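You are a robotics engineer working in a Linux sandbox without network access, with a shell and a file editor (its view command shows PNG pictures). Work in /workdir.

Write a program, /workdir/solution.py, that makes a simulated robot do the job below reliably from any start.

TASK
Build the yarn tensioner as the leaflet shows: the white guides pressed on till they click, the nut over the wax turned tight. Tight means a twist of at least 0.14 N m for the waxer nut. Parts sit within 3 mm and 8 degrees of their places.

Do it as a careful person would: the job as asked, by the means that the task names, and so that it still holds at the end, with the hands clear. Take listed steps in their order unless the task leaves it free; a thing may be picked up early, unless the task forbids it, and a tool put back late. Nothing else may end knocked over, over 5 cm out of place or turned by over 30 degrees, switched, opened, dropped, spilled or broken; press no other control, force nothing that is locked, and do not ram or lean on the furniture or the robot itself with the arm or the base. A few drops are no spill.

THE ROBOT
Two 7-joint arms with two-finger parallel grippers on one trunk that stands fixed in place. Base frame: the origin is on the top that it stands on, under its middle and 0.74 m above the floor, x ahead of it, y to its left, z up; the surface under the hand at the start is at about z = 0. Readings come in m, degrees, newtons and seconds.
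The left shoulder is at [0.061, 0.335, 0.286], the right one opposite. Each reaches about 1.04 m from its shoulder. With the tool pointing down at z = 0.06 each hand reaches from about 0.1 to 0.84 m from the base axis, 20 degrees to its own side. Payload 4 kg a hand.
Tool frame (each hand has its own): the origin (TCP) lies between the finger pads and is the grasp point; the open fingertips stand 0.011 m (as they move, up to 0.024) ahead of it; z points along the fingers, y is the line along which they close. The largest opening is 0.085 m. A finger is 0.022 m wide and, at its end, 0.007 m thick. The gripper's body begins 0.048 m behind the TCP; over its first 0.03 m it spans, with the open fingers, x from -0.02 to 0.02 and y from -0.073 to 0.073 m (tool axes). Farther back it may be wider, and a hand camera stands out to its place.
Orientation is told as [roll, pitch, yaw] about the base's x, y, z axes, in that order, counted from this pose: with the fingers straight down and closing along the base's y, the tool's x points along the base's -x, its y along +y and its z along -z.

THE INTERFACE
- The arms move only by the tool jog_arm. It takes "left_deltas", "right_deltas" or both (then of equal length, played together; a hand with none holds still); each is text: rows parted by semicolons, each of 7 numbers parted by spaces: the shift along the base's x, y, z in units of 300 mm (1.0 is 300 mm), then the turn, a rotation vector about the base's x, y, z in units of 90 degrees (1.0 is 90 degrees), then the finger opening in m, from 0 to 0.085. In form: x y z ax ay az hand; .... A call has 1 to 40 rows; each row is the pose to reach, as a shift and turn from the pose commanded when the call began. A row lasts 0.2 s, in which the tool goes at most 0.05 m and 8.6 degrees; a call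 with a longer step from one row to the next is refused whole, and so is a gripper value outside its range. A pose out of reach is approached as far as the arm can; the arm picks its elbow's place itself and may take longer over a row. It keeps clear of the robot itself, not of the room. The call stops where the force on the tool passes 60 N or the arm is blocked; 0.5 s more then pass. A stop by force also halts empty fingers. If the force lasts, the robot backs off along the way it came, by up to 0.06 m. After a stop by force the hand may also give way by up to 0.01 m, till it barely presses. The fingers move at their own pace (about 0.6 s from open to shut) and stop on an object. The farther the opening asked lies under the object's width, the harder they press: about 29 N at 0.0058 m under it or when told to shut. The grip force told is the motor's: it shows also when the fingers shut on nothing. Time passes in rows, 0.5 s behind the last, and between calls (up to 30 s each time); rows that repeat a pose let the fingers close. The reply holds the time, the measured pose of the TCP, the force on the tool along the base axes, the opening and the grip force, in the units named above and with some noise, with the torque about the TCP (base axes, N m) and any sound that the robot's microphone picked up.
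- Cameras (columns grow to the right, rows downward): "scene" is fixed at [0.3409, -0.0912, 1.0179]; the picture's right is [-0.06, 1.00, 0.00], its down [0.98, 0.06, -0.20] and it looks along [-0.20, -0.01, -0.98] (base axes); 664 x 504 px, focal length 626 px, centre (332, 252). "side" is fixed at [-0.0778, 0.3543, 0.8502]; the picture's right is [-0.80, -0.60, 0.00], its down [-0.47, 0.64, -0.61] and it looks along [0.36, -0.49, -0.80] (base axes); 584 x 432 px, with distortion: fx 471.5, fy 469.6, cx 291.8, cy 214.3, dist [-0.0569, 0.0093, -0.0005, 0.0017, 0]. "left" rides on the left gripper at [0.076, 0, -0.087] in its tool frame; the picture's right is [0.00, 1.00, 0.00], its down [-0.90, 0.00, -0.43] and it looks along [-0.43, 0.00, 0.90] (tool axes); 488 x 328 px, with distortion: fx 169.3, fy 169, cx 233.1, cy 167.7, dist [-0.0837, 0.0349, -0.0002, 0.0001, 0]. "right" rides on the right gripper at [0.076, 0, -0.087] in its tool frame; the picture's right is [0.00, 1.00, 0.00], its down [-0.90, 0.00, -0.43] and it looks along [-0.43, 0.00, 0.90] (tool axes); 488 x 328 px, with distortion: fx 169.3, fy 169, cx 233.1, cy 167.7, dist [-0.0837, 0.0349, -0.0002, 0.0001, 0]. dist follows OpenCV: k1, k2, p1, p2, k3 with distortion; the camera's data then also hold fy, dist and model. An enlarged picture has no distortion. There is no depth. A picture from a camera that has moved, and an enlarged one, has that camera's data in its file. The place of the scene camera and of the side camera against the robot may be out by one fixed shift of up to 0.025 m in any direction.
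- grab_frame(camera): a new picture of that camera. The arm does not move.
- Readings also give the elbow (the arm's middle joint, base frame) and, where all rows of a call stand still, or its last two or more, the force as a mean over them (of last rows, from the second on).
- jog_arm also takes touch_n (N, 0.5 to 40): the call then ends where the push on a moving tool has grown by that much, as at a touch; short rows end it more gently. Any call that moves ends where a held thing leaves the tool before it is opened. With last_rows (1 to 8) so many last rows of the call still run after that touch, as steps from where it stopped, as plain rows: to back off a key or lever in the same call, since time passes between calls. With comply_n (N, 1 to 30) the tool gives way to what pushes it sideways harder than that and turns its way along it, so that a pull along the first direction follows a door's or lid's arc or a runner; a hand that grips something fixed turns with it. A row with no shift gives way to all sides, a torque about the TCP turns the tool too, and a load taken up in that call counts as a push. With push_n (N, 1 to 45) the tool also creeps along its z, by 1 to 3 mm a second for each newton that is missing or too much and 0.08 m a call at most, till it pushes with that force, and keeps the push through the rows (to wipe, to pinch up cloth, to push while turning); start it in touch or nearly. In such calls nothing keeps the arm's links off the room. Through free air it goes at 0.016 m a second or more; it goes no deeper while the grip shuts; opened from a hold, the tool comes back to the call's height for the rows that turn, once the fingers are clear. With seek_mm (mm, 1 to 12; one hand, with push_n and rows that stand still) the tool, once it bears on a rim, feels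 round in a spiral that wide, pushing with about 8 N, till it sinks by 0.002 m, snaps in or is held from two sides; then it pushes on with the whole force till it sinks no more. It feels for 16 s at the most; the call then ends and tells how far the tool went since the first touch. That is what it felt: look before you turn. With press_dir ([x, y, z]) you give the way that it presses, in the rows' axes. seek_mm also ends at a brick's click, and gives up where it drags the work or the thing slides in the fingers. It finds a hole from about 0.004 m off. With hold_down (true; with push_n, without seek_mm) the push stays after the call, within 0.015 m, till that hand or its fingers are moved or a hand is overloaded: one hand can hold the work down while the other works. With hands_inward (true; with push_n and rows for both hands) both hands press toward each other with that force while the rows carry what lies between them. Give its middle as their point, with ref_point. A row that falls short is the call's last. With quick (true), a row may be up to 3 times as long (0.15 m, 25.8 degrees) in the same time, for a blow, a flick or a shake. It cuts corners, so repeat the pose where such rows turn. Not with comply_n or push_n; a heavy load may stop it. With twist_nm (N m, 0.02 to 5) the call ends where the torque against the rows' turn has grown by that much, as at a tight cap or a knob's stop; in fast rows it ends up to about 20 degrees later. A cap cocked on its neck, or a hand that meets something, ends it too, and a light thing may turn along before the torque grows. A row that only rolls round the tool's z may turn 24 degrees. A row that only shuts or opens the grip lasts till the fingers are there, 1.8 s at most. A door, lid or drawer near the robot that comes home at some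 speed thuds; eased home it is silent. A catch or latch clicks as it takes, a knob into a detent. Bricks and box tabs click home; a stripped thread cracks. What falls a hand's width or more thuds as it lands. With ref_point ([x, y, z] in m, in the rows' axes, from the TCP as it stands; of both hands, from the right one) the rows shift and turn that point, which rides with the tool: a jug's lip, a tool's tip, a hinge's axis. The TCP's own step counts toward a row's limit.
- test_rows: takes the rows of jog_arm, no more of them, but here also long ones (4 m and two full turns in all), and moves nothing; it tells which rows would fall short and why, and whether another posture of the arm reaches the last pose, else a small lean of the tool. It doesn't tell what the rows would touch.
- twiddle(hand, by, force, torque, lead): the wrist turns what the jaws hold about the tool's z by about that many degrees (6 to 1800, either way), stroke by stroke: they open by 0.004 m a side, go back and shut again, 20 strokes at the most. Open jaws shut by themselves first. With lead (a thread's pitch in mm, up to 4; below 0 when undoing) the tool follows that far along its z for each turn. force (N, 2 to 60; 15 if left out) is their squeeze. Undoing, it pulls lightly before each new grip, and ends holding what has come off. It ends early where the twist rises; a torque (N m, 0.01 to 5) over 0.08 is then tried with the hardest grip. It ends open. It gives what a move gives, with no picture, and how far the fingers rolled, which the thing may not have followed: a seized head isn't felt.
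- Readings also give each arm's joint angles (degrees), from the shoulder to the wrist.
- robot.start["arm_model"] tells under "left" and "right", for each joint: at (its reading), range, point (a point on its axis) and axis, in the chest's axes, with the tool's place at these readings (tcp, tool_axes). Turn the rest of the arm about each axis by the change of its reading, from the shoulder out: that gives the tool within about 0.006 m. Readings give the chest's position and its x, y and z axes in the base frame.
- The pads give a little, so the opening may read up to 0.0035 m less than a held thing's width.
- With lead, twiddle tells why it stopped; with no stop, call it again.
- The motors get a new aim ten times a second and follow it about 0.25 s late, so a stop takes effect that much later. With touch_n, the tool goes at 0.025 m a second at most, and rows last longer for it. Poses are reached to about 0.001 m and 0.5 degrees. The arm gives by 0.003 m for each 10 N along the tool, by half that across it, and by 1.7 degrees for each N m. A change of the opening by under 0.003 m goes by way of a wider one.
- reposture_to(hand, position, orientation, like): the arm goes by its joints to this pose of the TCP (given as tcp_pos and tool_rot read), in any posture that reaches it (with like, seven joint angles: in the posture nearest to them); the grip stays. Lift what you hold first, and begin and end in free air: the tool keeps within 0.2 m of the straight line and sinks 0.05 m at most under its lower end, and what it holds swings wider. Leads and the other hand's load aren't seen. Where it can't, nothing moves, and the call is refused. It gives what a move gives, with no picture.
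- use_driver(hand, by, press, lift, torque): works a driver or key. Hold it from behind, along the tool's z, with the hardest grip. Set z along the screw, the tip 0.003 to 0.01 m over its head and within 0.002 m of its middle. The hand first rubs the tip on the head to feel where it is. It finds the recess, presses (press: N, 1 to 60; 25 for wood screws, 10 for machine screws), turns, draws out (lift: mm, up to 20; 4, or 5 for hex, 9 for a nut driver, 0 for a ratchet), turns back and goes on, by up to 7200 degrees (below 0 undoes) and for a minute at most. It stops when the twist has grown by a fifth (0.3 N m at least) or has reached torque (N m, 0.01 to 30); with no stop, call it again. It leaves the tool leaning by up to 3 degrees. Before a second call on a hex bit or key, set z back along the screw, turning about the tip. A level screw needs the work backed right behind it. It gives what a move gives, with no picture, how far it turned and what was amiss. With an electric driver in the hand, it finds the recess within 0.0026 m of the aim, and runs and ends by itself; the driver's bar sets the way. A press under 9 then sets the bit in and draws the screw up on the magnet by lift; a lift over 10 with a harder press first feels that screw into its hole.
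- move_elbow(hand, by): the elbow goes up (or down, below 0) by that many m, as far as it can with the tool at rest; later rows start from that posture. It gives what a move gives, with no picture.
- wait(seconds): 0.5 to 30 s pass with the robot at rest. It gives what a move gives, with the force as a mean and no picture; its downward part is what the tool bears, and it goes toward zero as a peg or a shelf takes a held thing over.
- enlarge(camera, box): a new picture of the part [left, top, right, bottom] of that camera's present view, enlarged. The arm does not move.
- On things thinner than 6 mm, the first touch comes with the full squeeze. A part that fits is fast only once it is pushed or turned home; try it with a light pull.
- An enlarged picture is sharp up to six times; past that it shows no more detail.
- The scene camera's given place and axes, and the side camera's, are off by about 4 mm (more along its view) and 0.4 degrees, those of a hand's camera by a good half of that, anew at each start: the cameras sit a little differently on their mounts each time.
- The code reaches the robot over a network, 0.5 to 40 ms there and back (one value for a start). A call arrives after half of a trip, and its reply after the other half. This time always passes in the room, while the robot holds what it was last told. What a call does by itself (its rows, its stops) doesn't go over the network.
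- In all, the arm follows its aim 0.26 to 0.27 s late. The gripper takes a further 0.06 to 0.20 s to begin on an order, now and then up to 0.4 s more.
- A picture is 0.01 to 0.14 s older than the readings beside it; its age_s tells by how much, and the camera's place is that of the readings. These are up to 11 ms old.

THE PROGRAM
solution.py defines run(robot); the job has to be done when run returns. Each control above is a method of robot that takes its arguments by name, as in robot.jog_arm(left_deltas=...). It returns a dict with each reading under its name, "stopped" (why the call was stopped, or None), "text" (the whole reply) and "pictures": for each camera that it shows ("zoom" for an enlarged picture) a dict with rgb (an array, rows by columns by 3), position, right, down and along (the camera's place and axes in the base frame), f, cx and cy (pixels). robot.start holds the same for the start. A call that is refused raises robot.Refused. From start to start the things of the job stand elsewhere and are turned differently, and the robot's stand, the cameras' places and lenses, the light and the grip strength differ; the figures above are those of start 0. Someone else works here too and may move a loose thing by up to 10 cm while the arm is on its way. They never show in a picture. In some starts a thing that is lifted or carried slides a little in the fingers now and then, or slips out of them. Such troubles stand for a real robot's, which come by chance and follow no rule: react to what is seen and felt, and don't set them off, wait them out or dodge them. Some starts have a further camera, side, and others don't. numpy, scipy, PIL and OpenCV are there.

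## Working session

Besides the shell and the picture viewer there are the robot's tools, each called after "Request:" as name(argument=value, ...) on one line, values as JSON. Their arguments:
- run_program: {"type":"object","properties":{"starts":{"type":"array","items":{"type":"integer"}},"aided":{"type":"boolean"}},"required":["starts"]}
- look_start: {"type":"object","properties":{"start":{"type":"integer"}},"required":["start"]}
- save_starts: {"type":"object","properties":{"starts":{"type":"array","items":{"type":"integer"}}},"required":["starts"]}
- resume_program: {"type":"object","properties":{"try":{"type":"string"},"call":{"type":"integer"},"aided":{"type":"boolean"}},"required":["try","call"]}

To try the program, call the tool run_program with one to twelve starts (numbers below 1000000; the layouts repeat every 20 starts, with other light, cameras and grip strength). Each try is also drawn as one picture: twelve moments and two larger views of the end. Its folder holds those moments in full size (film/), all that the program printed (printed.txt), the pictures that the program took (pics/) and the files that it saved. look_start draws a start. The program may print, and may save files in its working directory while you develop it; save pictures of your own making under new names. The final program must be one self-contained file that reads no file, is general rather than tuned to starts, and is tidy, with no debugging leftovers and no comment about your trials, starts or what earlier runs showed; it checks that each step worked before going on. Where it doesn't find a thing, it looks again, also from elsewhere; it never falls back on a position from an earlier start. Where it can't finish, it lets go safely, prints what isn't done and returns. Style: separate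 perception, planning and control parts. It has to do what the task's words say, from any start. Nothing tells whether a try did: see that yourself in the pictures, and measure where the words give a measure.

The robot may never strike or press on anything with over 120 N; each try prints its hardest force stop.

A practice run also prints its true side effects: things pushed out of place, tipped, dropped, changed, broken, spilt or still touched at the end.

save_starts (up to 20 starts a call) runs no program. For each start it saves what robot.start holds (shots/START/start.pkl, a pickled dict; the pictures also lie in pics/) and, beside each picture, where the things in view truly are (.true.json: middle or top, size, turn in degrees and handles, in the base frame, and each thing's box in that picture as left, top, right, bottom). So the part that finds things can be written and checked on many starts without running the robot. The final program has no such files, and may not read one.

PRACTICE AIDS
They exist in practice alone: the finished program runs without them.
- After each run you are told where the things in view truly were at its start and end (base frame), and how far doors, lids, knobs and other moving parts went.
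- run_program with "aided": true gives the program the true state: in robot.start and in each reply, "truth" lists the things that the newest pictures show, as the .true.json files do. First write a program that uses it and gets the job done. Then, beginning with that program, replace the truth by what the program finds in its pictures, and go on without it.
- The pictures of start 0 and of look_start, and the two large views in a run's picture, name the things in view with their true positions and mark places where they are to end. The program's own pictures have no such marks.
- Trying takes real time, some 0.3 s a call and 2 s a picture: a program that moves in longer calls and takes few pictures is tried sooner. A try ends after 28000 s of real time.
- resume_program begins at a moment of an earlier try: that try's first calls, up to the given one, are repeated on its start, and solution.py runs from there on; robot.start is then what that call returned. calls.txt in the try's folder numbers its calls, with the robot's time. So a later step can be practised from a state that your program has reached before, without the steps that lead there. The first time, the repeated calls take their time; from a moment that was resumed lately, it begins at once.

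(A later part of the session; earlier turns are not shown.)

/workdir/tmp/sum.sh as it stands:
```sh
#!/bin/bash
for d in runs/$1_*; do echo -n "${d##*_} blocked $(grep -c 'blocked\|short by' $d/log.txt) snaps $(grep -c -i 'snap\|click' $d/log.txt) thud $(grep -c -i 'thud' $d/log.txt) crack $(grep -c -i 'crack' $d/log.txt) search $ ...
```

Request:
run_program(starts=[148,160,197,198,182,163,164,173,174,176,169,200])

```text
start 148: the program ran to its end; ended at 1012 s after 573 calls; force stops 0; side effects: none; picture: runs/018_start148/film.png
truly, at the start (base frame, m): tensioner bed middle [0.218, -0.075, 0.032], turned 61.0 degrees; steel tension disc middle [0.082, 0.154, 0.005], turned 93.0 degrees; brass tension cup middle [0.513, 0.275, 0.005], turned 74.0 degrees; red tension weight middle [0.153, 0.152, 0.008], turned -175.0 degrees; steel tension disc middle [0.365, 0.282, 0.011], turned -119.0 degrees; brass tension cup middle [0.41, 0.191, 0.014], turned 129.0 degrees; blue tension weight middle [0.403, -0.095, 0.012], turned -178.0 degrees; wax roll middle [0.208, -0.294, 0.014], turned -150.0 degrees; wax cover middle [0.512, -0.461, 0.005], turned -31.0 degrees; porcelain yarn guide middle [0.307, -0.466, 0.027], turned 0.0 degrees; porcelain yarn guide middle [0.133, -0.543, 0.018], turned -173.0 degrees; waxer nut middle [0.258, -0.457, 0.017], turned -7.0 degrees; tensioner leaflet middle [0.568, -0.129, 0.133], turned -87.0 degrees; waxer parts board middle [0.29, -0.405, 0.005], turned -93.0 degrees; disc board middle [0.315, 0.18, 0.005], turned -90.0 degrees
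truly, at the end (base frame, m): tensioner bed middle [0.218, -0.075, 0.032], turned 61.0 degrees; steel tension disc middle [0.188, -0.129, 0.025], turned 107.0 degrees; brass tension cup middle [0.22, -0.073, 0.035], turned -30.0 degrees; red tension weight middle [0.188, -0.129, 0.04], turned 96.0 degrees; steel tension disc middle [0.22, -0.073, 0.025], turned -6.0 degrees; brass tension cup middle [0.188, -0.129, 0.035], turned -170.0 degrees; blue tension weight middle [0.22, -0.073, 0.044], turned 132.0 degrees; wax roll middle [0.251, -0.017, 0.036], turned -119.0 degrees; wax cover middle [0.252, -0.017, 0.05], turned 106.0 degrees; porcelain yarn guide middle [0.159, -0.181, 0.038], turned 92.0 degrees; porcelain yarn guide middle [0.278, 0.031, 0.038], turned -38.0 degrees; waxer nut middle [0.251, -0.017, 0.063], turned -17.0 degrees
Trouble with the porcelain guide on the pin by the waxer: its hole does not find the post.
Trouble with the blue weight on the middle post: it is no longer where it was seen.
built 11 real 1094 cpu 72

start 160: the program ran to its end; ended at 1085 s after 582 calls; force stops 0; side effects: none; picture: runs/018_start160/film.png
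truly, at the start (base frame, m): tensioner bed middle [0.181, -0.085, 0.032], turned -58.0 degrees; steel tension disc middle [0.154, 0.264, 0.014], turned -67.0 degrees; brass tension cup middle [0.236, 0.215, 0.014], turned -90.0 degrees; red tension weight middle [0.361, 0.022, 0.008], turned 3.0 degrees; steel tension disc middle [0.356, -0.035, 0.005], turned -17.0 degrees; brass tension cup middle [0.312, 0.137, 0.013], turned 154.0 degrees; blue tension weight middle [0.323, 0.074, 0.012], turned 22.0 degrees; wax roll middle [0.216, -0.454, 0.016], turned -65.0 degrees; wax cover middle [0.373, -0.332, 0.014], turned 30.0 degrees; porcelain yarn guide middle [0.262, -0.242, 0.009], turned -179.0 degrees; porcelain yarn guide middle [0.325, -0.139, 0.018], turned 103.0 degrees; waxer nut middle [0.292, -0.332, 0.017], turned 41.0 degrees; tensioner leaflet middle [0.531, -0.051, 0.133], turned -88.0 degrees; waxer parts board middle [0.261, -0.36, 0.005], turned -94.0 degrees
truly, at the end (base frame, m): tensioner bed middle [0.181, -0.085, 0.032], turned -59.0 degrees; steel tension disc middle [0.183, -0.087, 0.025], turned -21.0 degrees; brass tension cup middle [0.183, -0.088, 0.035], turned -149.0 degrees; red tension weight middle [0.149, -0.032, 0.04], turned -120.0 degrees; steel tension disc middle [0.148, -0.032, 0.025], turned -59.0 degrees; brass tension cup middle [0.148, -0.032, 0.035], turned -168.0 degrees; blue tension weight middle [0.182, -0.088, 0.044], turned -83.0 degrees; wax roll middle [0.216, -0.142, 0.036], turned 122.0 degrees; wax cover middle [0.216, -0.142, 0.05], turned 17.0 degrees; porcelain yarn guide middle [0.244, -0.189, 0.038], turned -12.0 degrees; porcelain yarn guide middle [0.117, 0.018, 0.038], turned 60.0 degrees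; waxer nut middle [0.216, -0.142, 0.063], turned -11.0 degrees
Trouble with the wax cover on the square post: the right fingers did not get the wax cover.
built 11 real 1141 cpu 112

start 197: the program ran to its end; ended at 958 s after 524 calls; force stops 0; side effects: none; picture: runs/018_start197/film.png
truly, at the start (base frame, m): tensioner bed middle [0.198, -0.053, 0.032], turned -180.0 degrees; steel tension disc middle [0.488, 0.373, 0.01], turned -46.0 degrees; brass tension cup middle [0.147, 0.43, 0.005], turned 138.0 degrees; red tension weight middle [0.353, 0.353, 0.017], turned 148.0 degrees; steel tension disc middle [0.274, 0.5, 0.005], turned -66.0 degrees; brass tension cup middle [0.235, 0.344, 0.014], turned 5.0 degrees; blue tension weight middle [0.315, 0.148, 0.012], turned 103.0 degrees; wax roll middle [0.191, 0.048, 0.009], turned -14.0 degrees; wax cover middle [0.378, -0.306, 0.014], turned 1.0 degrees; porcelain yarn guide middle [0.382, -0.123, 0.009], turned -6.0 degrees; porcelain yarn guide middle [0.44, -0.069, 0.018], turned 77.0 degrees; waxer nut middle [0.129, -0.162, 0.008], turned -160.0 degrees; tensioner leaflet middle [0.584, 0.055, 0.133], turned -90.0 degrees; waxer parts board middle [0.34, -0.229, 0.005], turned -94.0 degrees; disc board middle [0.337, 0.307, 0.005], turned -96.0 degrees
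truly, at the end (base frame, m): tensioner bed middle [0.198, -0.053, 0.032], turned -180.0 degrees; steel tension disc middle [0.26, -0.054, 0.025], turned -51.0 degrees; brass tension cup middle [0.196, -0.053, 0.035], turned 124.0 degrees; red tension weight middle [0.26, -0.052, 0.04], turned -116.0 degrees; steel tension disc middle [0.195, -0.054, 0.025], turned 25.0 degrees; brass tension cup middle [0.259, -0.053, 0.035], turned -84.0 degrees; blue tension weight middle [0.195, -0.053, 0.044], turned -140.0 degrees; wax roll middle [0.131, -0.053, 0.036], turned -90.0 degrees; wax cover middle [0.131, -0.054, 0.05], turned -15.0 degrees; porcelain yarn guide middle [0.319, -0.053, 0.038], turned 139.0 degrees; porcelain yarn guide middle [0.076, -0.053, 0.038], turned -73.0 degrees; waxer nut middle [0.131, -0.053, 0.063], turned 129.0 degrees
built 11 real 1117 cpu 74

start 198: the program ran to its end; ended at 951 s after 513 calls; force stops 0; side effects: none; picture: runs/018_start198/film.png
truly, at the start (base frame, m): tensioner bed middle [0.379, -0.03, 0.032], turned 32.0 degrees; steel tension disc middle [0.171, 0.204, 0.005], turned -71.0 degrees; brass tension cup middle [0.541, 0.365, 0.005], turned 95.0 degrees; red tension weight middle [0.435, 0.16, 0.008], turned -93.0 degrees; steel tension disc middle [0.211, 0.137, 0.005], turned -110.0 degrees; brass tension cup middle [0.301, 0.297, 0.014], turned 36.0 degrees; blue tension weight middle [0.348, 0.188, 0.012], turned 11.0 degrees; wax roll middle [0.133, 0.014, 0.009], turned 110.0 degrees; wax cover middle [0.149, -0.115, 0.005], turned 58.0 degrees; porcelain yarn guide middle [0.294, -0.368, 0.009], turned 2.0 degrees; porcelain yarn guide middle [0.542, -0.241, 0.018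], turned -64.0 degrees; waxer nut middle [0.589, -0.253, 0.008], turned -31.0 degrees; waxer parts board middle [0.365, -0.25, 0.005], turned -90.0 degrees; tensioner leaflet middle [0.635, 0.04, 0.133], turned -90.0 degrees; disc board middle [0.34, 0.356, 0.005], turned -82.0 degrees
truly, at the end (base frame, m): tensioner bed middle [0.379, -0.03, 0.032], turned 32.0 degrees; steel tension disc middle [0.381, -0.029, 0.025], turned -24.0 degrees; brass tension cup middle [0.381, -0.029, 0.035], turned 131.0 degrees; red tension weight middle [0.326, -0.062, 0.04], turned 11.0 degrees; steel tension disc middle [0.326, -0.062, 0.025], turned 139.0 degrees; brass tension cup middle [0.326, -0.062, 0.035], turned 73.0 degrees; blue tension weight middle [0.382, -0.029, 0.044], turned 114.0 degrees; wax roll middle [0.436, 0.006, 0.036], turned 122.0 degrees; wax cover middle [0.436, 0.006, 0.05], turned 149.0 degrees; porcelain yarn guide middle [0.276, -0.094, 0.038], turned -3.0 degrees; porcelain yarn guide middle [0.483, 0.034, 0.038], turned 28.0 degrees; waxer nut middle [0.436, 0.005, 0.063], turned -13.0 degrees
built 11 real 1063 cpu 75

start 182: the program ran to its end; ended at 948 s after 517 calls; force stops 0; side effects: none; picture: runs/018_start182/film.png
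truly, at the start (base frame, m): tensioner bed middle [0.231, -0.098, 0.032], turned 127.0 degrees; steel tension disc middle [0.252, 0.37, 0.005], turned 112.0 degrees; brass tension cup middle [0.304, 0.191, 0.014], turned -149.0 degrees; red tension weight middle [0.43, 0.052, 0.008], turned 18.0 degrees; steel tension disc middle [0.396, -0.028, 0.005], turned 50.0 degrees; brass tension cup middle [0.378, 0.191, 0.014], turned -12.0 degrees; blue tension weight middle [0.444, 0.219, 0.01], turned -112.0 degrees; wax roll middle [0.235, -0.306, 0.018], turned 166.0 degrees; wax cover middle [0.23, -0.493, 0.005], turned 136.0 degrees; porcelain yarn guide middle [0.411, -0.195, 0.018], turned -130.0 degrees; porcelain yarn guide middle [0.264, -0.451, 0.009], turned 7.0 degrees; waxer nut middle [0.383, -0.346, 0.017], turned 98.0 degrees; tensioner leaflet middle [0.596, -0.067, 0.133], turned -90.0 degrees; waxer parts board middle [0.334, -0.343, 0.005], turned -91.0 degrees; disc board middle [0.292, 0.238, 0.005], turned -104.0 degrees
truly, at the end (base frame, m): tensioner bed middle [0.231, -0.098, 0.032], turned 127.0 degrees; steel tension disc middle [0.23, -0.096, 0.025], turned 89.0 degrees; brass tension cup middle [0.269, -0.148, 0.035], turned 113.0 degrees; red tension weight middle [0.268, -0.147, 0.04], turned -50.0 degrees; steel tension disc middle [0.268, -0.147, 0.025], turned 27.0 degrees; brass tension cup middle [0.229, -0.096, 0.035], turned -34.0 degrees; blue tension weight middle [0.229, -0.096, 0.044], turned -154.0 degrees; wax roll middle [0.19, -0.045, 0.036], turned 37.0 degrees; wax cover middle [0.19, -0.045, 0.05], turned -39.0 degrees; porcelain yarn guide middle [0.304, -0.194, 0.038], turned -63.0 degrees; porcelain yarn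 guide middle [0.157, -0.001, 0.038], turned 113.0 degrees; waxer nut middle [0.19, -0.045, 0.063], turned -45.0 degrees
built 11 real 1097 cpu 78

start 163: the program ran to its end; ended at 879 s after 488 calls; force stops 0; side effects: none; picture: runs/018_start163/film.png
truly, at the start (base frame, m): tensioner bed middle [0.321, -0.028, 0.032], turned -89.0 degrees; steel tension disc middle [0.179, 0.049, 0.005], turned -4.0 degrees; brass tension cup middle [0.402, 0.039, 0.005], turned 8.0 degrees; red tension weight middle [0.506, 0.201, 0.008], turned 95.0 degrees; steel tension disc middle [0.44, 0.235, 0.014], turned 99.0 degrees; brass tension cup middle [0.49, 0.107, 0.005], turned 56.0 degrees; blue tension weight middle [0.239, 0.239, 0.021], turned 106.0 degrees; wax roll middle [0.178, -0.164, 0.009], turned -55.0 degrees; wax cover middle [0.489, -0.261, 0.014], turned -134.0 degrees; porcelain yarn guide middle [0.247, -0.099, 0.018], turned 177.0 degrees; porcelain yarn guide middle [0.079, -0.226, 0.018], turned 91.0 degrees; waxer nut middle [0.156, -0.423, 0.008], turned 21.0 degrees; tensioner leaflet middle [0.642, -0.033, 0.133], turned -91.0 degrees; disc board middle [0.341, 0.25, 0.005], turned -87.0 degrees; waxer parts board middle [0.394, -0.307, 0.005], turned -91.0 degrees
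truly, at the end (base frame, m): tensioner bed middle [0.321, -0.028, 0.032], turned -89.0 degrees; steel tension disc middle [0.32, 0.034, 0.025], turned -94.0 degrees; brass tension cup middle [0.32, 0.034, 0.035], turned -37.0 degrees; red tension weight middle [0.32, 0.033, 0.04], turned 89.0 degrees; steel tension disc middle [0.321, -0.032, 0.025], turned -79.0 degrees; brass tension cup middle [0.321, -0.031, 0.035], turned 56.0 degrees; blue tension weight middle [0.321, -0.032, 0.044], turned -2.0 degrees; wax roll middle [0.321, -0.095, 0.036], turned 1.0 degrees; wax cover middle [0.322, -0.096, 0.05], turned 91.0 degrees; porcelain yarn guide middle [0.32, 0.093, 0.038], turned 73.0 degrees; porcelain yarn guide middle [0.322, -0.15, 0.038], turned 92.0 degrees; waxer nut middle [0.322, -0.095, 0.063], turned 37.0 degrees
built 11 real 1027 cpu 64

start 164: the program ran to its end; ended at 870 s after 492 calls; force stops 0; side effects: none; picture: runs/018_start164/film.png
truly, at the start (base frame, m): tensioner bed middle [0.315, -0.082, 0.032], turned -90.0 degrees; steel tension disc middle [0.587, 0.276, 0.005], turned -114.0 degrees; brass tension cup middle [0.469, 0.37, 0.005], turned 146.0 degrees; red tension weight middle [0.253, 0.31, 0.012], turned 89.0 degrees; steel tension disc middle [0.46, 0.001, 0.005], turned 98.0 degrees; brass tension cup middle [0.214, 0.025, 0.005], turned 140.0 degrees; blue tension weight middle [0.397, -0.039, 0.012], turned 118.0 degrees; wax roll middle [0.222, -0.124, 0.009], turned 155.0 degrees; wax cover middle [0.425, -0.219, 0.005], turned 147.0 degrees; porcelain yarn guide middle [0.243, -0.37, 0.027], turned 110.0 degrees; porcelain yarn guide middle [0.426, -0.093, 0.018], turned -31.0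 degrees; waxer nut middle [0.315, -0.292, 0.017], turned -154.0 degrees; disc board middle [0.343, 0.223, 0.005], turned -80.0 degrees; tensioner leaflet middle [0.643, -0.056, 0.133], turned -91.0 degrees; waxer parts board middle [0.362, -0.363, 0.005], turned -93.0 degrees
truly, at the end (base frame, m): tensioner bed middle [0.315, -0.082, 0.032], turned -90.0 degrees; steel tension disc middle [0.314, -0.085, 0.025], turned 4.0 degrees; brass tension cup middle [0.315, -0.086, 0.035], turned 116.0 degrees; red tension weight middle [0.315, -0.02, 0.04], turned -161.0 degrees; steel tension disc middle [0.315, -0.021, 0.025], turned -6.0 degrees; brass tension cup middle [0.315, -0.021, 0.035], turned 170.0 degrees; blue tension weight middle [0.315, -0.085, 0.044], turned 117.0 degrees; wax roll middle [0.315, -0.15, 0.036], turned 179.0 degrees; wax cover middle [0.315, -0.15, 0.05], turned -21.0 degrees; porcelain yarn guide middle [0.315, -0.204, 0.038], turned 49.0 degrees; porcelain yarn guide middle [0.315, 0.039, 0.038], turned -16.0 degrees; waxer nut middle [0.315, -0.149, 0.063], turned 101.0 degrees
built 11 real 1014 cpu 80

start 173: the program ran to its end; ended at 925 s after 501 calls; force stops 0; side effects: none; picture: runs/018_start173/film.png
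truly, at the start (base frame, m): tensioner bed middle [0.314, -0.266, 0.032], turned -175.0 degrees; steel tension disc middle [0.336, -0.02, 0.011], turned 13.0 degrees; brass tension cup middle [0.47, -0.055, 0.005], turned 171.0 degrees; red tension weight middle [0.492, 0.235, 0.008], turned 79.0 degrees; steel tension disc middle [0.196, -0.148, 0.005], turned 63.0 degrees; brass tension cup middle [0.122, 0.061, 0.005], turned 35.0 degrees; blue tension weight middle [0.338, -0.171, 0.012], turned -143.0 degrees; wax roll middle [0.432, -0.378, 0.009], turned 35.0 degrees; wax cover middle [0.256, -0.391, 0.005], turned 70.0 degrees; porcelain yarn guide middle [0.409, -0.176, 0.018], turned 98.0 degrees; porcelain yarn guide middle [0.5, -0.362, 0.018], turned -80.0 degrees; waxer nut middle [0.491, -0.44, 0.011], turned 24.0 degrees; tensioner leaflet middle [0.64, -0.197, 0.133], turned -91.0 degrees; waxer parts board middle [0.355, -0.525, 0.005], turned -95.0 degrees; disc board middle [0.365, 0.08, 0.005], turned -90.0 degrees
truly, at the end (base frame, m): tensioner bed middle [0.314, -0.266, 0.032], turned -175.0 degrees; steel tension disc middle [0.31, -0.266, 0.025], turned -136.0 degrees; brass tension cup middle [0.375, -0.26, 0.035], turned 115.0 degrees; red tension weight middle [0.375, -0.26, 0.04], turned -53.0 degrees; steel tension disc middle [0.375, -0.26, 0.025], turned 159.0 degrees; brass tension cup middle [0.31, -0.266, 0.035], turned 39.0 degrees; blue tension weight middle [0.311, -0.266, 0.044], turned 143.0 degrees; wax roll middle [0.247, -0.272, 0.036], turned -85.0 degrees; wax cover middle [0.247, -0.272, 0.05], turned 119.0 degrees; porcelain yarn guide middle [0.434, -0.255, 0.038], turned 58.0 degrees; porcelain yarn guide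 middle [0.192, -0.277, 0.038], turned 46.0 degrees; waxer nut middle [0.247, -0.272, 0.063], turned 53.0 degrees
Trouble with the steel disc on the middle post: the right fingers did not get the steel disc.
built 11 real 1042 cpu 87

start 174: the program ran to its end; ended at 866 s after 490 calls; force stops 0; side effects: none; picture: runs/018_start174/film.png
truly, at the start (base frame, m): tensioner bed middle [0.298, -0.17, 0.032], turned -91.0 degrees; steel tension disc middle [0.17, -0.062, 0.005], turned -178.0 degrees; brass tension cup middle [0.386, -0.116, 0.005], turned 64.0 degrees; red tension weight middle [0.422, 0.028, 0.017], turned 38.0 degrees; steel tension disc middle [0.39, -0.029, 0.005], turned -168.0 degrees; brass tension cup middle [0.42, -0.203, 0.005], turned 122.0 degrees; blue tension weight middle [0.443, -0.052, 0.012], turned 20.0 degrees; wax roll middle [0.539, -0.448, 0.009], turned -69.0 degrees; wax cover middle [0.184, -0.498, 0.014], turned 13.0 degrees; porcelain yarn guide middle [0.22, -0.232, 0.018], turned 96.0 degrees; porcelain yarn guide middle [0.488, -0.546, 0.018], turned 155.0 degrees; waxer nut middle [0.18, -0.285, 0.008], turned -103.0 degrees; tensioner leaflet middle [0.585, -0.16, 0.133], turned -90.0 degrees; waxer parts board middle [0.298, -0.446, 0.005], turned -98.0 degrees; disc board middle [0.316, 0.118, 0.005], turned -90.0 degrees
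truly, at the end (base frame, m): tensioner bed middle [0.298, -0.17, 0.032], turned -91.0 degrees; steel tension disc middle [0.298, -0.172, 0.025], turned 121.0 degrees; brass tension cup middle [0.299, -0.107, 0.035], turned -89.0 degrees; red tension weight middle [0.3, -0.108, 0.04], turned -70.0 degrees; steel tension disc middle [0.3, -0.108, 0.025], turned 88.0 degrees; brass tension cup middle [0.298, -0.172, 0.035], turned 151.0 degrees; blue tension weight middle [0.299, -0.173, 0.044], turned -118.0 degrees; wax roll middle [0.298, -0.237, 0.036], turned -91.0 degrees; wax cover middle [0.298, -0.237, 0.05], turned 88.0 degrees; porcelain yarn guide middle [0.3, -0.049, 0.038], turned 157.0 degrees; porcelain yarn guide middle [0.296, -0.292, 0.038], turned 49.0 degrees; waxer nut middle [0.297, -0.237, 0.063], turned 102.0 degrees
Trouble with the wax roll on the square post: it is no longer where it was seen.
built 11 real 1026 cpu 69

start 176: the program ran to its end; ended at 997 s after 543 calls; force stops 0; side effects: none; picture: runs/018_start176/film.png
truly, at the start (base frame, m): tensioner bed middle [0.306, -0.005, 0.032], turned -86.0 degrees; steel tension disc middle [0.4, 0.342, 0.011], turned 83.0 degrees; brass tension cup middle [0.453, 0.256, 0.005], turned 44.0 degrees; red tension weight middle [0.104, 0.053, 0.008], turned -76.0 degrees; steel tension disc middle [0.205, 0.081, 0.005], turned -148.0 degrees; brass tension cup middle [0.223, 0.188, 0.013], turned -48.0 degrees; blue tension weight middle [0.032, 0.192, 0.012], turned -110.0 degrees; wax roll middle [0.203, -0.089, 0.009], turned 16.0 degrees; wax cover middle [0.175, -0.231, 0.014], turned -22.0 degrees; porcelain yarn guide middle [0.01, -0.216,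 0.018], turned -101.0 degrees; porcelain yarn guide middle [0.288, -0.304, 0.027], turned 98.0 degrees; waxer nut middle [0.077, -0.246, 0.008], turned -46.0 degrees; tensioner leaflet middle [0.535, -0.01, 0.133], turned -90.0 degrees; disc board middle [0.265, 0.28, 0.005], turned -90.0 degrees; waxer parts board middle [0.273, -0.29, 0.005], turned -95.0 degrees
truly, at the end (base frame, m): tensioner bed middle [0.306, -0.005, 0.032], turned -86.0 degrees; steel tension disc middle [0.306, -0.009, 0.025], turned -6.0 degrees; brass tension cup middle [0.306, -0.008, 0.035], turned -131.0 degrees; red tension weight middle [0.302, 0.056, 0.04], turned -178.0 degrees; steel tension disc middle [0.302, 0.057, 0.025], turned -130.0 degrees; brass tension cup middle [0.301, 0.057, 0.035], turned -41.0 degrees; blue tension weight middle [0.307, -0.009, 0.044], turned -170.0 degrees; wax roll middle [0.311, -0.072, 0.036], turned -86.0 degrees; wax cover middle [0.311, -0.072, 0.05], turned 118.0 degrees; porcelain yarn guide middle [0.314, -0.127, 0.038], turned -67.0 degrees; porcelain yarn guide middle [0.298, 0.115, 0.038], turned 91.0 degrees; waxer nut middle [0.311, -0.072, 0.063], turned 124.0 degrees
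Trouble with the wax cover on the square post: the wax cover has left the left fingers.
built 11 real 1205 cpu 95

start 169: the program ran to its end; ended at 1219 s after 665 calls; force stops 0; side effects: none; picture: runs/018_start169/film.png
truly, at the start (base frame, m): tensioner bed middle [0.295, -0.01, 0.032], turned -90.0 degrees; steel tension disc middle [0.166, -0.042, 0.005], turned -75.0 degrees; brass tension cup middle [0.264, 0.171, 0.005], turned 109.0 degrees; red tension weight middle [0.42, 0.091, 0.008], turned -73.0 degrees; steel tension disc middle [0.196, 0.322, 0.014], turned -82.0 degrees; brass tension cup middle [0.172, 0.107, 0.005], turned 164.0 degrees; blue tension weight middle [0.485, 0.311, 0.012], turned 75.0 degrees; wax roll middle [0.208, -0.382, 0.018], turned -147.0 degrees; wax cover middle [0.238, -0.197, 0.005], turned -131.0 degrees; porcelain yarn guide middle [0.428, -0.133, 0.018], turned -15.0 degrees; porcelain yarn guide middle [0.466, -0.332, 0.009], turned -75.0 degrees; waxer nut middle [0.296, -0.368, 0.017], turned 3.0 degrees; disc board middle [0.302, 0.308, 0.005], turned -100.0 degrees; tensioner leaflet middle [0.575, 0.001, 0.133], turned -87.0 degrees; waxer parts board middle [0.31, -0.308, 0.005], turned -79.0 degrees
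truly, at the end (base frame, m): tensioner bed middle [0.295, -0.01, 0.032], turned -90.0 degrees; steel tension disc middle [0.295, 0.052, 0.025], turned -105.0 degrees; brass tension cup middle [0.295, -0.013, 0.035], turned -136.0 degrees; red tension weight middle [0.295, 0.051, 0.04], turned -128.0 degrees; steel tension disc middle [0.295, -0.012, 0.025], turned -68.0 degrees; brass tension cup middle [0.295, 0.052, 0.035], turned 15.0 degrees; blue tension weight middle [0.295, -0.013, 0.044], turned 19.0 degrees; wax roll middle [0.295, -0.078, 0.036], turned 0.0 degrees; wax cover middle [0.295, -0.077, 0.05], turned 179.0 degrees; porcelain yarn guide middle [0.295, 0.111, 0.038], turned -30.0 degrees; porcelain yarn guide middle [0.295, -0.132, 0.038], turned -160.0 degrees; waxer nut middle [0.295, -0.077, 0.063], turned -58.0 degrees
Trouble with the brass cup on the outer post: the brass cup has left the right fingers.
built 11 real 1254 cpu 121

start 200: the program ran to its end; ended at 1167 s after 596 calls; force stops 0; side effects: none; picture: runs/018_start200/film.png
truly, at the start (base frame, m): tensioner bed middle [0.181, -0.085, 0.032], turned -58.0 degrees; steel tension disc middle [0.154, 0.264, 0.014], turned -67.0 degrees; brass tension cup middle [0.236, 0.215, 0.014], turned -90.0 degrees; red tension weight middle [0.361, 0.022, 0.008], turned 3.0 degrees; steel tension disc middle [0.356, -0.035, 0.005], turned -17.0 degrees; brass tension cup middle [0.312, 0.137, 0.013], turned 154.0 degrees; blue tension weight middle [0.323, 0.074, 0.012], turned 22.0 degrees; wax roll middle [0.216, -0.454, 0.016], turned -65.0 degrees; wax cover middle [0.373, -0.332, 0.014], turned 30.0 degrees; porcelain yarn guide middle [0.262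, -0.243, 0.009], turned -179.0 degrees; porcelain yarn guide middle [0.325, -0.14, 0.018], turned 103.0 degrees; waxer nut middle [0.292, -0.333, 0.017], turned 41.0 degrees; tensioner leaflet middle [0.531, -0.051, 0.133], turned -88.0 degrees; disc board middle [0.26, 0.237, 0.005], turned -96.0 degrees; waxer parts board middle [0.261, -0.36, 0.005], turned -94.0 degrees
truly, at the end (base frame, m): tensioner bed middle [0.18, -0.085, 0.032], turned -59.0 degrees; steel tension disc middle [0.182, -0.088, 0.025], turned -21.0 degrees; brass tension cup middle [0.182, -0.088, 0.035], turned -164.0 degrees; red tension weight middle [0.148, -0.033, 0.04], turned -71.0 degrees; steel tension disc middle [0.148, -0.033, 0.025], turned -75.0 degrees; brass tension cup middle [0.148, -0.033, 0.035], turned -170.0 degrees; blue tension weight middle [0.182, -0.087, 0.044], turned -19.0 degrees; wax roll middle [0.215, -0.142, 0.036], turned 32.0 degrees; wax cover middle [0.215, -0.142, 0.05], turned 122.0 degrees; porcelain yarn guide middle [0.244, -0.189, 0.038], turned -13.0 degrees; porcelain yarn guide middle [0.117, 0.018, 0.038], turned 44.0 degrees; waxer nut middle [0.215, -0.143, 0.063], turned -72.0 degrees
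Trouble with the blue weight on the middle post: the blue weight has left the left fingers.
Trouble with the blue weight on the middle post: the right arm has no free route.
built 11 real 1214 cpu 154
```

```bash
cd /workdir; tmp/sum.sh 018; cat tmp/o0.txt | tail -3; ps aux | grep t19 | head; grep -n "lower\|> thread\|fit_bed\|fit_held\|Trouble" runs/018_start148/log.txt | head -70 | cut -c1-220
```

```text
start148 blocked 0 snaps 2 thud 0 crack 0 search 1/0 close 13 picks 13 lowerF 6 post 4 tw 0.210 n 11
start160 blocked 0 snaps 2 thud 0 crack 0 search 1/0 close 13 picks 13 lowerF 0 post 4 tw 0.206 n 32
start163 blocked 0 snaps 2 thud 0 crack 0 search 0/0 close 11 picks 11 lowerF 1 post 3 tw 0.202 n 22
start164 blocked 0 snaps 2 thud 0 crack 0 search 0/0 close 11 picks 11 lowerF 1 post 3 tw 0.212 n 24
start169 blocked 0 snaps 2 thud 0 crack 0 search 3/0 close 17 picks 15 lowerF 1 post 6 tw 0.234 n 42
start173 blocked 0 snaps 2 thud 0 crack 0 search 1/0 close 12 picks 12 lowerF 0 post 3 tw 0.222 n 6
start174 blocked 0 snaps 2 thud 0 crack 0 search 1/0 close 12 picks 12 lowerF 0 post 2 tw 0.225 n 25
start176 blocked 0 snaps 2 thud 0 crack 0 search 1/0 close 12 picks 12 lowerF 0 post 4 tw 0.206 n 30
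start182 blocked 0 snaps 2 thud 0 crack 0 search 0/0 close 12 picks 12 lowerF 0 post 4 tw 0.206 n 18
start197 blocked 0 snaps 2 thud 0 crack 0 search 0/0 close 11 picks 11 lowerF 0 post 5 tw 0.213 n 12
start198 blocked 0 snaps 2 thud 0 crack 0 search 0/0 close 12 picks 12 lowerF 0 post 4 tw 0.208 n 14
start200 blocked 0 snaps 2 thud 0 crack 0 search 2/0 close 14 picks 14 lowerF 0 post 4 tw 0.196 n 10
8 8 disc:r 4.2 p12 | red:r 4.2 p12 | nut:r 3.7 p12
  lying 9 guide [ 0.47 -0.33  0.01] [0.96 0.27 0.  ] -75.0 0.67 [array([0.6 , 0.27, 0.01]), array([0.05, 0.15, 0.01])]
9 11 RELAYguide:r 4.6 p75 6s | disc:r 3.3 | wax:l 3.4 p12 | nut:r 3.7 p12
agent     3909  0.0  0.0   4320  2640 ?        S    14:16   0:00 grep t19
7:  71.5 #56    = fit_bed fit<[218.4 -75.3  -0.5] z[-0.  0.  1.] x60.5>s0.69 
10:  98.1 #70    = fit_bed fit<[217.  -74.    0.9] z[-0.  0.  1.] x60.5>s0.67 
36: 153.6 #86     = fit_held porcelain guide<[ 1.2 -0.2  9.9] z[-0.33  0.   -0.94] x-0.0>c0.65 
37: 153.6 #86    > thread  the porcelain guide on the pin by the outer post
38: 157.7 #88     = fit_bed fit<[218.3 -75.2  -0.9] z[-0.  0.  1.] x60.6>s0.70 
39: 159.3 #90     = fit_held porcelain guide<[1.7 0.1 9.8] z[-0.32  0.   -0.95] x-0.0>c0.63 
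40: 159.3 #91     = fit_bed fit<[218.5 -75.2  -1.3] z[0. 0. 1.] x60.5>s0.69 
41: 159.3 #91     > lower  the porcelain guide on the pin by the outer post <[ 159.6 -179.1   46.9] z[-0.16 -0.28 -0.95] x60.5> 0.0000
43: 163.3 #93     = lower True 
47: 174.2 #102    = fit_bed fit<[218.3 -75.5  -1. ] z[0. 0. 1.] x60.5>s0.64 
59: 194.7 #115    = fit_held porcelain guide<[-0.8 -0.1 15.9] z[-0.17 -0.   -0.99] x-0.1>c0.64 
60: 194.7 #115   > thread  the porcelain guide on the pin by the waxer
61: 202.9 #118    = fit_bed fit<[217.1 -76.9  -3. ] z[0. 0. 1.] x60.5>s0.59 
62: 204.5 #120    = fit_held porcelain guide<[-0.5 -0.1 15. ] z[-0.16 -0.   -0.99] x-0.1>c0.67 
63: 204.5 #121    = fit_bed fit<[217.1 -78.4  -5. ] z[0.   0.01 1.  ] x60.6>s0.50 
64: 204.5 #121    > lower  the porcelain guide on the pin by the waxer <[278.5  30.8  47. ] z[-0.08 -0.15 -0.99] x60.4> 0.0000
66: 207.6 #123    = lower False 
67: 210.0 #126    = fit_held porcelain guide<[-0.3 -0.1 14.5] z[-0.16  0.   -0.99] x-0.1>c0.65 
68: 210.0 #127    = fit_bed fit<[217.  -78.1  -4.4] z[-0.    0.01  1.  ] x60.5>s0.55 
69: 210.0 #127    > lower  the porcelain guide on the pin by the waxer <[278.5  30.8  47.1] z[-0.08 -0.15 -0.99] x60.4> 0.0000
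71: 213.0 #129    = lower False 
72: 215.4 #132    = fit_held porcelain guide<[-0.1 -0.3 14.5] z[-0.16  0.   -0.99] x-0.1>c0.66 
73: 215.4 #133    = fit_bed fit<[217.  -78.2  -4.2] z[-0.    0.01  1.  ] x60.6>s0.55 
74: 215.4 #133    > lower  the porcelain guide on the pin by the waxer <[277.4  28.9  47.2] z[-0.08 -0.15 -0.99] x60.4> 0.0000
76: 218.3 #135    = lower False 
77: 220.8 #138    = fit_held porcelain guide<[-0.2  0.1 14.5] z[-0.16 -0.   -0.99] x-0.1>c0.65 
78: 220.8 #139    = fit_bed fit<[217.5 -78.5  -4.5] z[-0.    0.01  1.  ] x60.7>s0.55 
79: 220.8 #139    > lower  the porcelain guide on the pin by the waxer <[279.3  32.5  46.9] z[-0.08 -0.15 -0.99] x60.4> 0.0000
81: 224.2 #141    = lower False 
82: 226.6 #144    = fit_held porcelain guide<[ 0.  -0.2 14.6] z[-0.16 -0.   -0.99] x-0.1>c0.64 
83: 226.6 #145    = fit_bed fit<[217.  -78.   -4.2] z[-0.    0.01  1.  ] x60.4>s0.55 
84: 226.6 #145    > lower  the porcelain guide on the pin by the waxer <[280.2  29.7  47.2] z[-0.07 -0.15 -0.99] x60.4> 0.0000
86: 229.5 #147    = lower False 
87: 232.0 #150    = fit_held porcelain guide<[-0.  -0.  14.6] z[-0.16 -0.   -0.99] x-0.1>c0.68 
88: 232.0 #151    = fit_bed fit<[217.5 -78.5  -4.1] z[-0.    0.01  1.  ] x60.8>s0.55 
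89: 232.0 #151    > lower  the porcelain guide on the pin by the waxer <[276.4  31.7  47.2] z[-0.07 -0.15 -0.99] x60.4> 0.0000
91: 234.6 #153    = lower False 
100: 255.8 #167    = fit_bed fit<[217.2 -77.3  -1.9] z[-0.    0.01  1.  ] x60.7>s0.65 
102: 257.9 #170    = fit_bed fit<[218.1 -76.7  -1.2] z[-0.    0.01  1.  ] x60.6>s0.67 
112: 276.0 #183    = fit_held porcelain guide<[ 0.9  0.1 15.7] z[ 0.01  0.   -1.  ] x-0.3>c0.75 
113: 276.0 #183   > thread  the porcelain guide on the pin by the waxer
114: 278.4 #185    = fit_bed fit<[218.  -76.3  -1.3] z[-0.    0.01  1.  ] x60.7>s0.65 
115: 280.0 #187    = fit_held porcelain guide<[ 1.   0.2 15.9] z[ 0.01  0.   -1.  ] x-0.3>c0.63 
116: 280.0 #188    = fit_bed fit<[218.1 -76.5  -1.1] z[0.   0.01 1.  ] x60.6>s0.56 
117: 280.0 #188    > lower  the porcelain guide on the pin by the waxer <[277.2  29.8  51.3] z[ 0.01 -0.01 -1.  ] x60.3> 0.0000
119: 284.0 #190    = lower True 
123: 295.1 #199    = fit_bed fit<[217.4 -76.7  -1.2] z[-0.    0.01  1.  ] x60.6>s0.56 
135: 313.9 #212    = fit_held steel disc<[ 7.2 -0.  19.6] z[-0.2  -0.   -0.98] x-0.1>c0.79 
136: 313.9 #212   > thread  the steel disc on the outer post
137: 317.5 #214    = fit_bed fit<[218.3 -75.1  -1.4] z[-0.    0.01  1.  ] x60.5>s0.74 
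138: 319.1 #216    = fit_held steel disc<[ 7.2 -0.1 19.5] z[-0.21 -0.   -0.98] x-0.1>c0.76 
139: 319.1 #217    = fit_bed fit<[218.2 -75.2  -1.2] z[0.   0.01 1.  ] x60.5>s0.71 
140: 319.1 #217    > lower  the steel disc on the outer post <[ 186.3 -131.5   44.7] z[-0.1  -0.19 -0.98] x60.5> 0.0006
143: 327.0 #220    = lower True 
145: 333.0 #226    = fit_bed fit<[218.5 -75.3  -1. ] z[0.   0.01 1.  ] x60.5>s0.64 
157: 377.9 #248    = fit_held steel disc<[-0.1 -0.9 17.7] z[ 0.01  0.01 -1.  ] x-0.1>c0.78 
158: 377.9 #248   > thread  the steel disc on the middle post
159: 388.3 #252    = fit_bed fit<[216.9 -74.1   0.9] z[0.   0.01 1.  ] x60.5>s0.68 
160: 389.7 #254    = fit_held steel disc<[-0.2  1.9 18.1] z[ 0.01  0.02 -1.  ] x-0.1>c0.77 
161: 389.7 #255    = fit_bed fit<[216.9 -73.9   0.9] z[0. 0. 1.] x60.5>s0.69 
162: 389.7 #255    > lower  the steel disc on the middle post <[219.1 -73.3  43.7] z[-0.02  0.01 -1.  ] x-164.6> 0.0006
165: 397.7 #258    = lower True 
167: 404.1 #264    = fit_bed fit<[216.7 -74.1   1.1] z[0. 0. 1.] x60.5>s0.61 
179: 424.0 #277    = fit_held brass cup<[-0.1  0.4 18.8] z[ 0.  0. -1.] x0.0>c0.77 
180: 424.0 #277   > thread  the brass cup on the outer post
181: 429.5 #280    = fit_bed fit<[217.1 -73.5   0.9] z[ 0. -0.  1.] x60.6>s0.69 
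182: 431.1 #282    = fit_held brass cup<[ 0.2 -1.3 19.2] z[ 0.01  0.   -1.  ] x-0.0>c0.77 
183: 431.1 #283    = fit_bed fit<[217.3 -73.6   0.9] z[0. 0. 1.] x60.6>s0.66 
184: 431.1 #283    > lower  the brass cup on the outer post <[ 186.6 -129.    54.9] z[ 0.01 -0.   -1.  ] x0.5> 0.0006
187: 438.6 #286    = lower True 
```

```bash
cd /workdir; sed -n 56,122p runs/018_start148/log.txt | cut -c1-260 | grep -v "fit_held\|fit_bed"; python tmp/t44.py 018_start148 115-128; cat tmp/t44.py
```

```text
 188.4 #111       . jog_arm {'touch_n': 4} [ 136.3 -548.1   33.8] F [0.0, -0.6, -0.2] M [0.01, -0.02, -0.01] R [0.4, -12.3, 119.8]  w 0.0343 0.0   
 192.1 #112   > lift 
 192.1 #113       . jog_arm {'touch_n': 8} [ 136.2 -547.9   46.2] F [-0.2, 0.0, -0.1] M [0.01, -0.04, 0.0] R [-0.1, -12.3, 120.0]  w 0.0177 27.4   
 194.7 #115   > thread  the porcelain guide on the pin by the waxer
 204.5 #121    > lower  the porcelain guide on the pin by the waxer <[278.5  30.8  47. ] z[-0.08 -0.15 -0.99] x60.4> 0.0000
 206.3 #123        . jog_arm {'touch_n': 5} [278.8  31.3  67.8] F [0.2, -0.2, 1.2] M [-0.03, 0.01, 0.0] R [0.1, -9.5, -119.5]  w 0.0177 27.4 stopped in row 4 (right hand): the force on the tool changed by as much as was asked; the commanded pose now l  
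 207.6 #123    = lower False 
 210.0 #127    > lower  the porcelain guide on the pin by the waxer <[278.5  30.8  47.1] z[-0.08 -0.15 -0.99] x60.4> 0.0000
 211.5 #129        . jog_arm {'touch_n': 5} [278.8  31.3  67.7] F [-0.4, 0.0, 1.0] M [-0.02, 0.01, -0.03] R [0.1, -9.5, -119.5]  w 0.0177 27.0 stopped in row 5 (right hand): the force on the tool changed by as much as was asked; the commanded pose now l  
 213.0 #129    = lower False 
 215.4 #133    > lower  the porcelain guide on the pin by the waxer <[277.4  28.9  47.2] z[-0.08 -0.15 -0.99] x60.4> 0.0000
 217.0 #135        . jog_arm {'touch_n': 5} [277.6  29.3  67.7] F [0.4, -0.3, -0.1] M [-0.06, -0.02, -0.01] R [0.6, -9.6, -119.6]  w 0.0177 27.6 stopped in row 4 (right hand): the force on the tool changed by as much as was asked; the commanded pose now l  
 218.3 #135    = lower False 
 220.8 #139    > lower  the porcelain guide on the pin by the waxer <[279.3  32.5  46.9] z[-0.08 -0.15 -0.99] x60.4> 0.0000
 222.4 #141        . jog_arm {'touch_n': 5} [280.1  33.8  64.8] F [0.7, 3.6, 1.2] M [0.08, 0.0, -0.03] R [0.4, -9.1, -119.5]  w 0.0177 27.5 stopped in row 6 (right hand): the force on the tool changed by as much as was asked; the commanded pose now l  
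 224.2 #141    = lower False 
 226.6 #145    > lower  the porcelain guide on the pin by the waxer <[280.2  29.7  47.2] z[-0.07 -0.15 -0.99] x60.4> 0.0000
 228.2 #147        . jog_arm {'touch_n': 5} [280.2  29.5  67.9] F [0.3, 0.1, 0.8] M [0.03, 0.03, 0.02] R [0.5, -9.3, -119.5]  w 0.0177 27.8 stopped in row 4 (right hand): the force on the tool changed by as much as was asked; the commanded pose now l  
 229.5 #147    = lower False 
 232.0 #151    > lower  the porcelain guide on the pin by the waxer <[276.4  31.7  47.2] z[-0.07 -0.15 -0.99] x60.4> 0.0000
 233.4 #153        . jog_arm {'touch_n': 5} [276.7  32.1  67.7] F [-0.3, 0.1, 0.1] M [0.0, -0.02, 0.01] R [0.5, -9.3, -119.6]  w 0.0177 27.5 stopped in row 4 (right hand): the force on the tool changed by as much as was asked; the commanded pose now l  
 234.6 #153    = lower False 
 236.0 #154    ! thread its hole does not find the post
 236.0 #154   > recover 
 236.0 #155       . jog_arm {'touch_n': 1.8} [276.3  31.9  78.1] F [-0.2, 0.2, -0.8] M [0.01, -0.01, 0.0] R [0.5, -9.3, -119.6]  w 0.0177 27.6   
 238.5 #155    = is_held_down False 
 238.5 #155    > put_aside 
 240.2 #156     > set_down  <[377.    1.1  34.1] z[-0.14 -0.08 -0.99] x30.0>
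 243.8 #159         . jog_arm {'touch_n': 2.5} [377.    1.2  34.6] F [-0.1, -0.3, 0.2] M [0.03, -0.03, 0.04] R [0.2, -9.2, -150.1]  w 0.0177 27.0 stopped in row 15 (right hand): the force on the tool changed by as much as was asked; the commanded pose now   
 253.1 #163   > check  the porcelain guide on the pin by the waxer
 255.8 #167    = find_on_post None 
 257.9 #170    = find_on_post None 
 257.9 #170   > look_closely  [374.9  -0.   20.2] 0.4200
 263.4 #174   = look_closely porcelain guide<[374.   -1.3  17.2] z[0. 0. 1.] x0.0>c0.75 
 263.4 #174   = plan_fitting T(right p0 g<[ 0.   0.  16.9] z[ 0.  0. -1.] x15.0> o34 goal<[277.9  30.4  52.5] z[ 0.   -0.01 -1.  ] x60.6> c0.7) 
 263.4 #174   > pick  T(right p0 g<[ 0.   0.  16.9] z[ 0.  0. -1.] x15.0> o34 goal<[277.9  30.4  52.5] z[ 0.   -0.01 -1.  ] x60.6> c0.7)
 267.1 #176    = fit_again <[374.3  -1.3  17.7] z[0. 0. 1.] x-0.0> 
 269.6 #179       . jog_arm {'touch_n': 4} [373.9  -1.7  34.2] F [0.9, 0.2, 0.4] M [0.01, -0.04, 0.0] R [0.2, -0.1, -165.3]  w 0.0343 0.1   
 273.3 #180   > lift 
 273.3 #181       . jog_arm {'touch_n': 8} [373.8  -0.4  46.2] F [-0.6, -0.6, 0.2] M [0.0, -0.02, 0.02] R [0.2, -0.1, -164.8]  w 0.0175 27.6   
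 276.0 #183   > thread  the porcelain guide on the pin by the waxer
 280.0 #188    > lower  the porcelain guide on the pin by the waxer <[277.2  29.8  51.3] z[ 0.01 -0.01 -1.  ] x60.3> 0.0000
 281.4 #190        . jog_arm {'touch_n': 5} [277.6  30.6  60.4] F [1.9, 1.4, 0.8] M [0.04, -0.08, -0.01] R [0.5, 0.2, -119.9]  w 0.0175 27.2   
 284.0 #190    = lower True 
 284.0 #190   > press_home  the porcelain guide on the pin by the waxer 1
 284.0 #191       . jog_arm {'touch_n': 9} [278.   31.   54.1] F [2.0, 1.5, -0.8] M [0.16, 0.0, 0.01] R [0.4, 0.2, -119.9]  w 0.0175 27.5 stopped in row 12 (right hand): the force on the tool changed by as much as was asked; the commanded pose now  snap 
 291.6 #195   > check  the porcelain guide on the pin by the waxer
"""pictures of a run between two calls: RUN from to"""
exec(open('dev/lab.py').read())
st,L=pickle.load(open(f'runs/{sys.argv[1]}/calls.pkl','rb')); ims=[]
for a in sys.argv[2:]:
  lo,hi=map(int,(a+'-'+a).split('-')[:2])
  for i in range(lo,hi+1):
    n,k,r=L[i]
    if n=='enlarge':
        im=cv2.imdecode(r['pictures']['zoom']['rgb'],1); im=cv2.resize(im,(600,403)); cv2.putText(im,str(i),(5,20),0,.7,(255,0,0),2); ims.append(im)
mont(ims,2 if len(ims)<7 else 3,'tmp/a.png',1 if len(ims)<7 else .75)
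```

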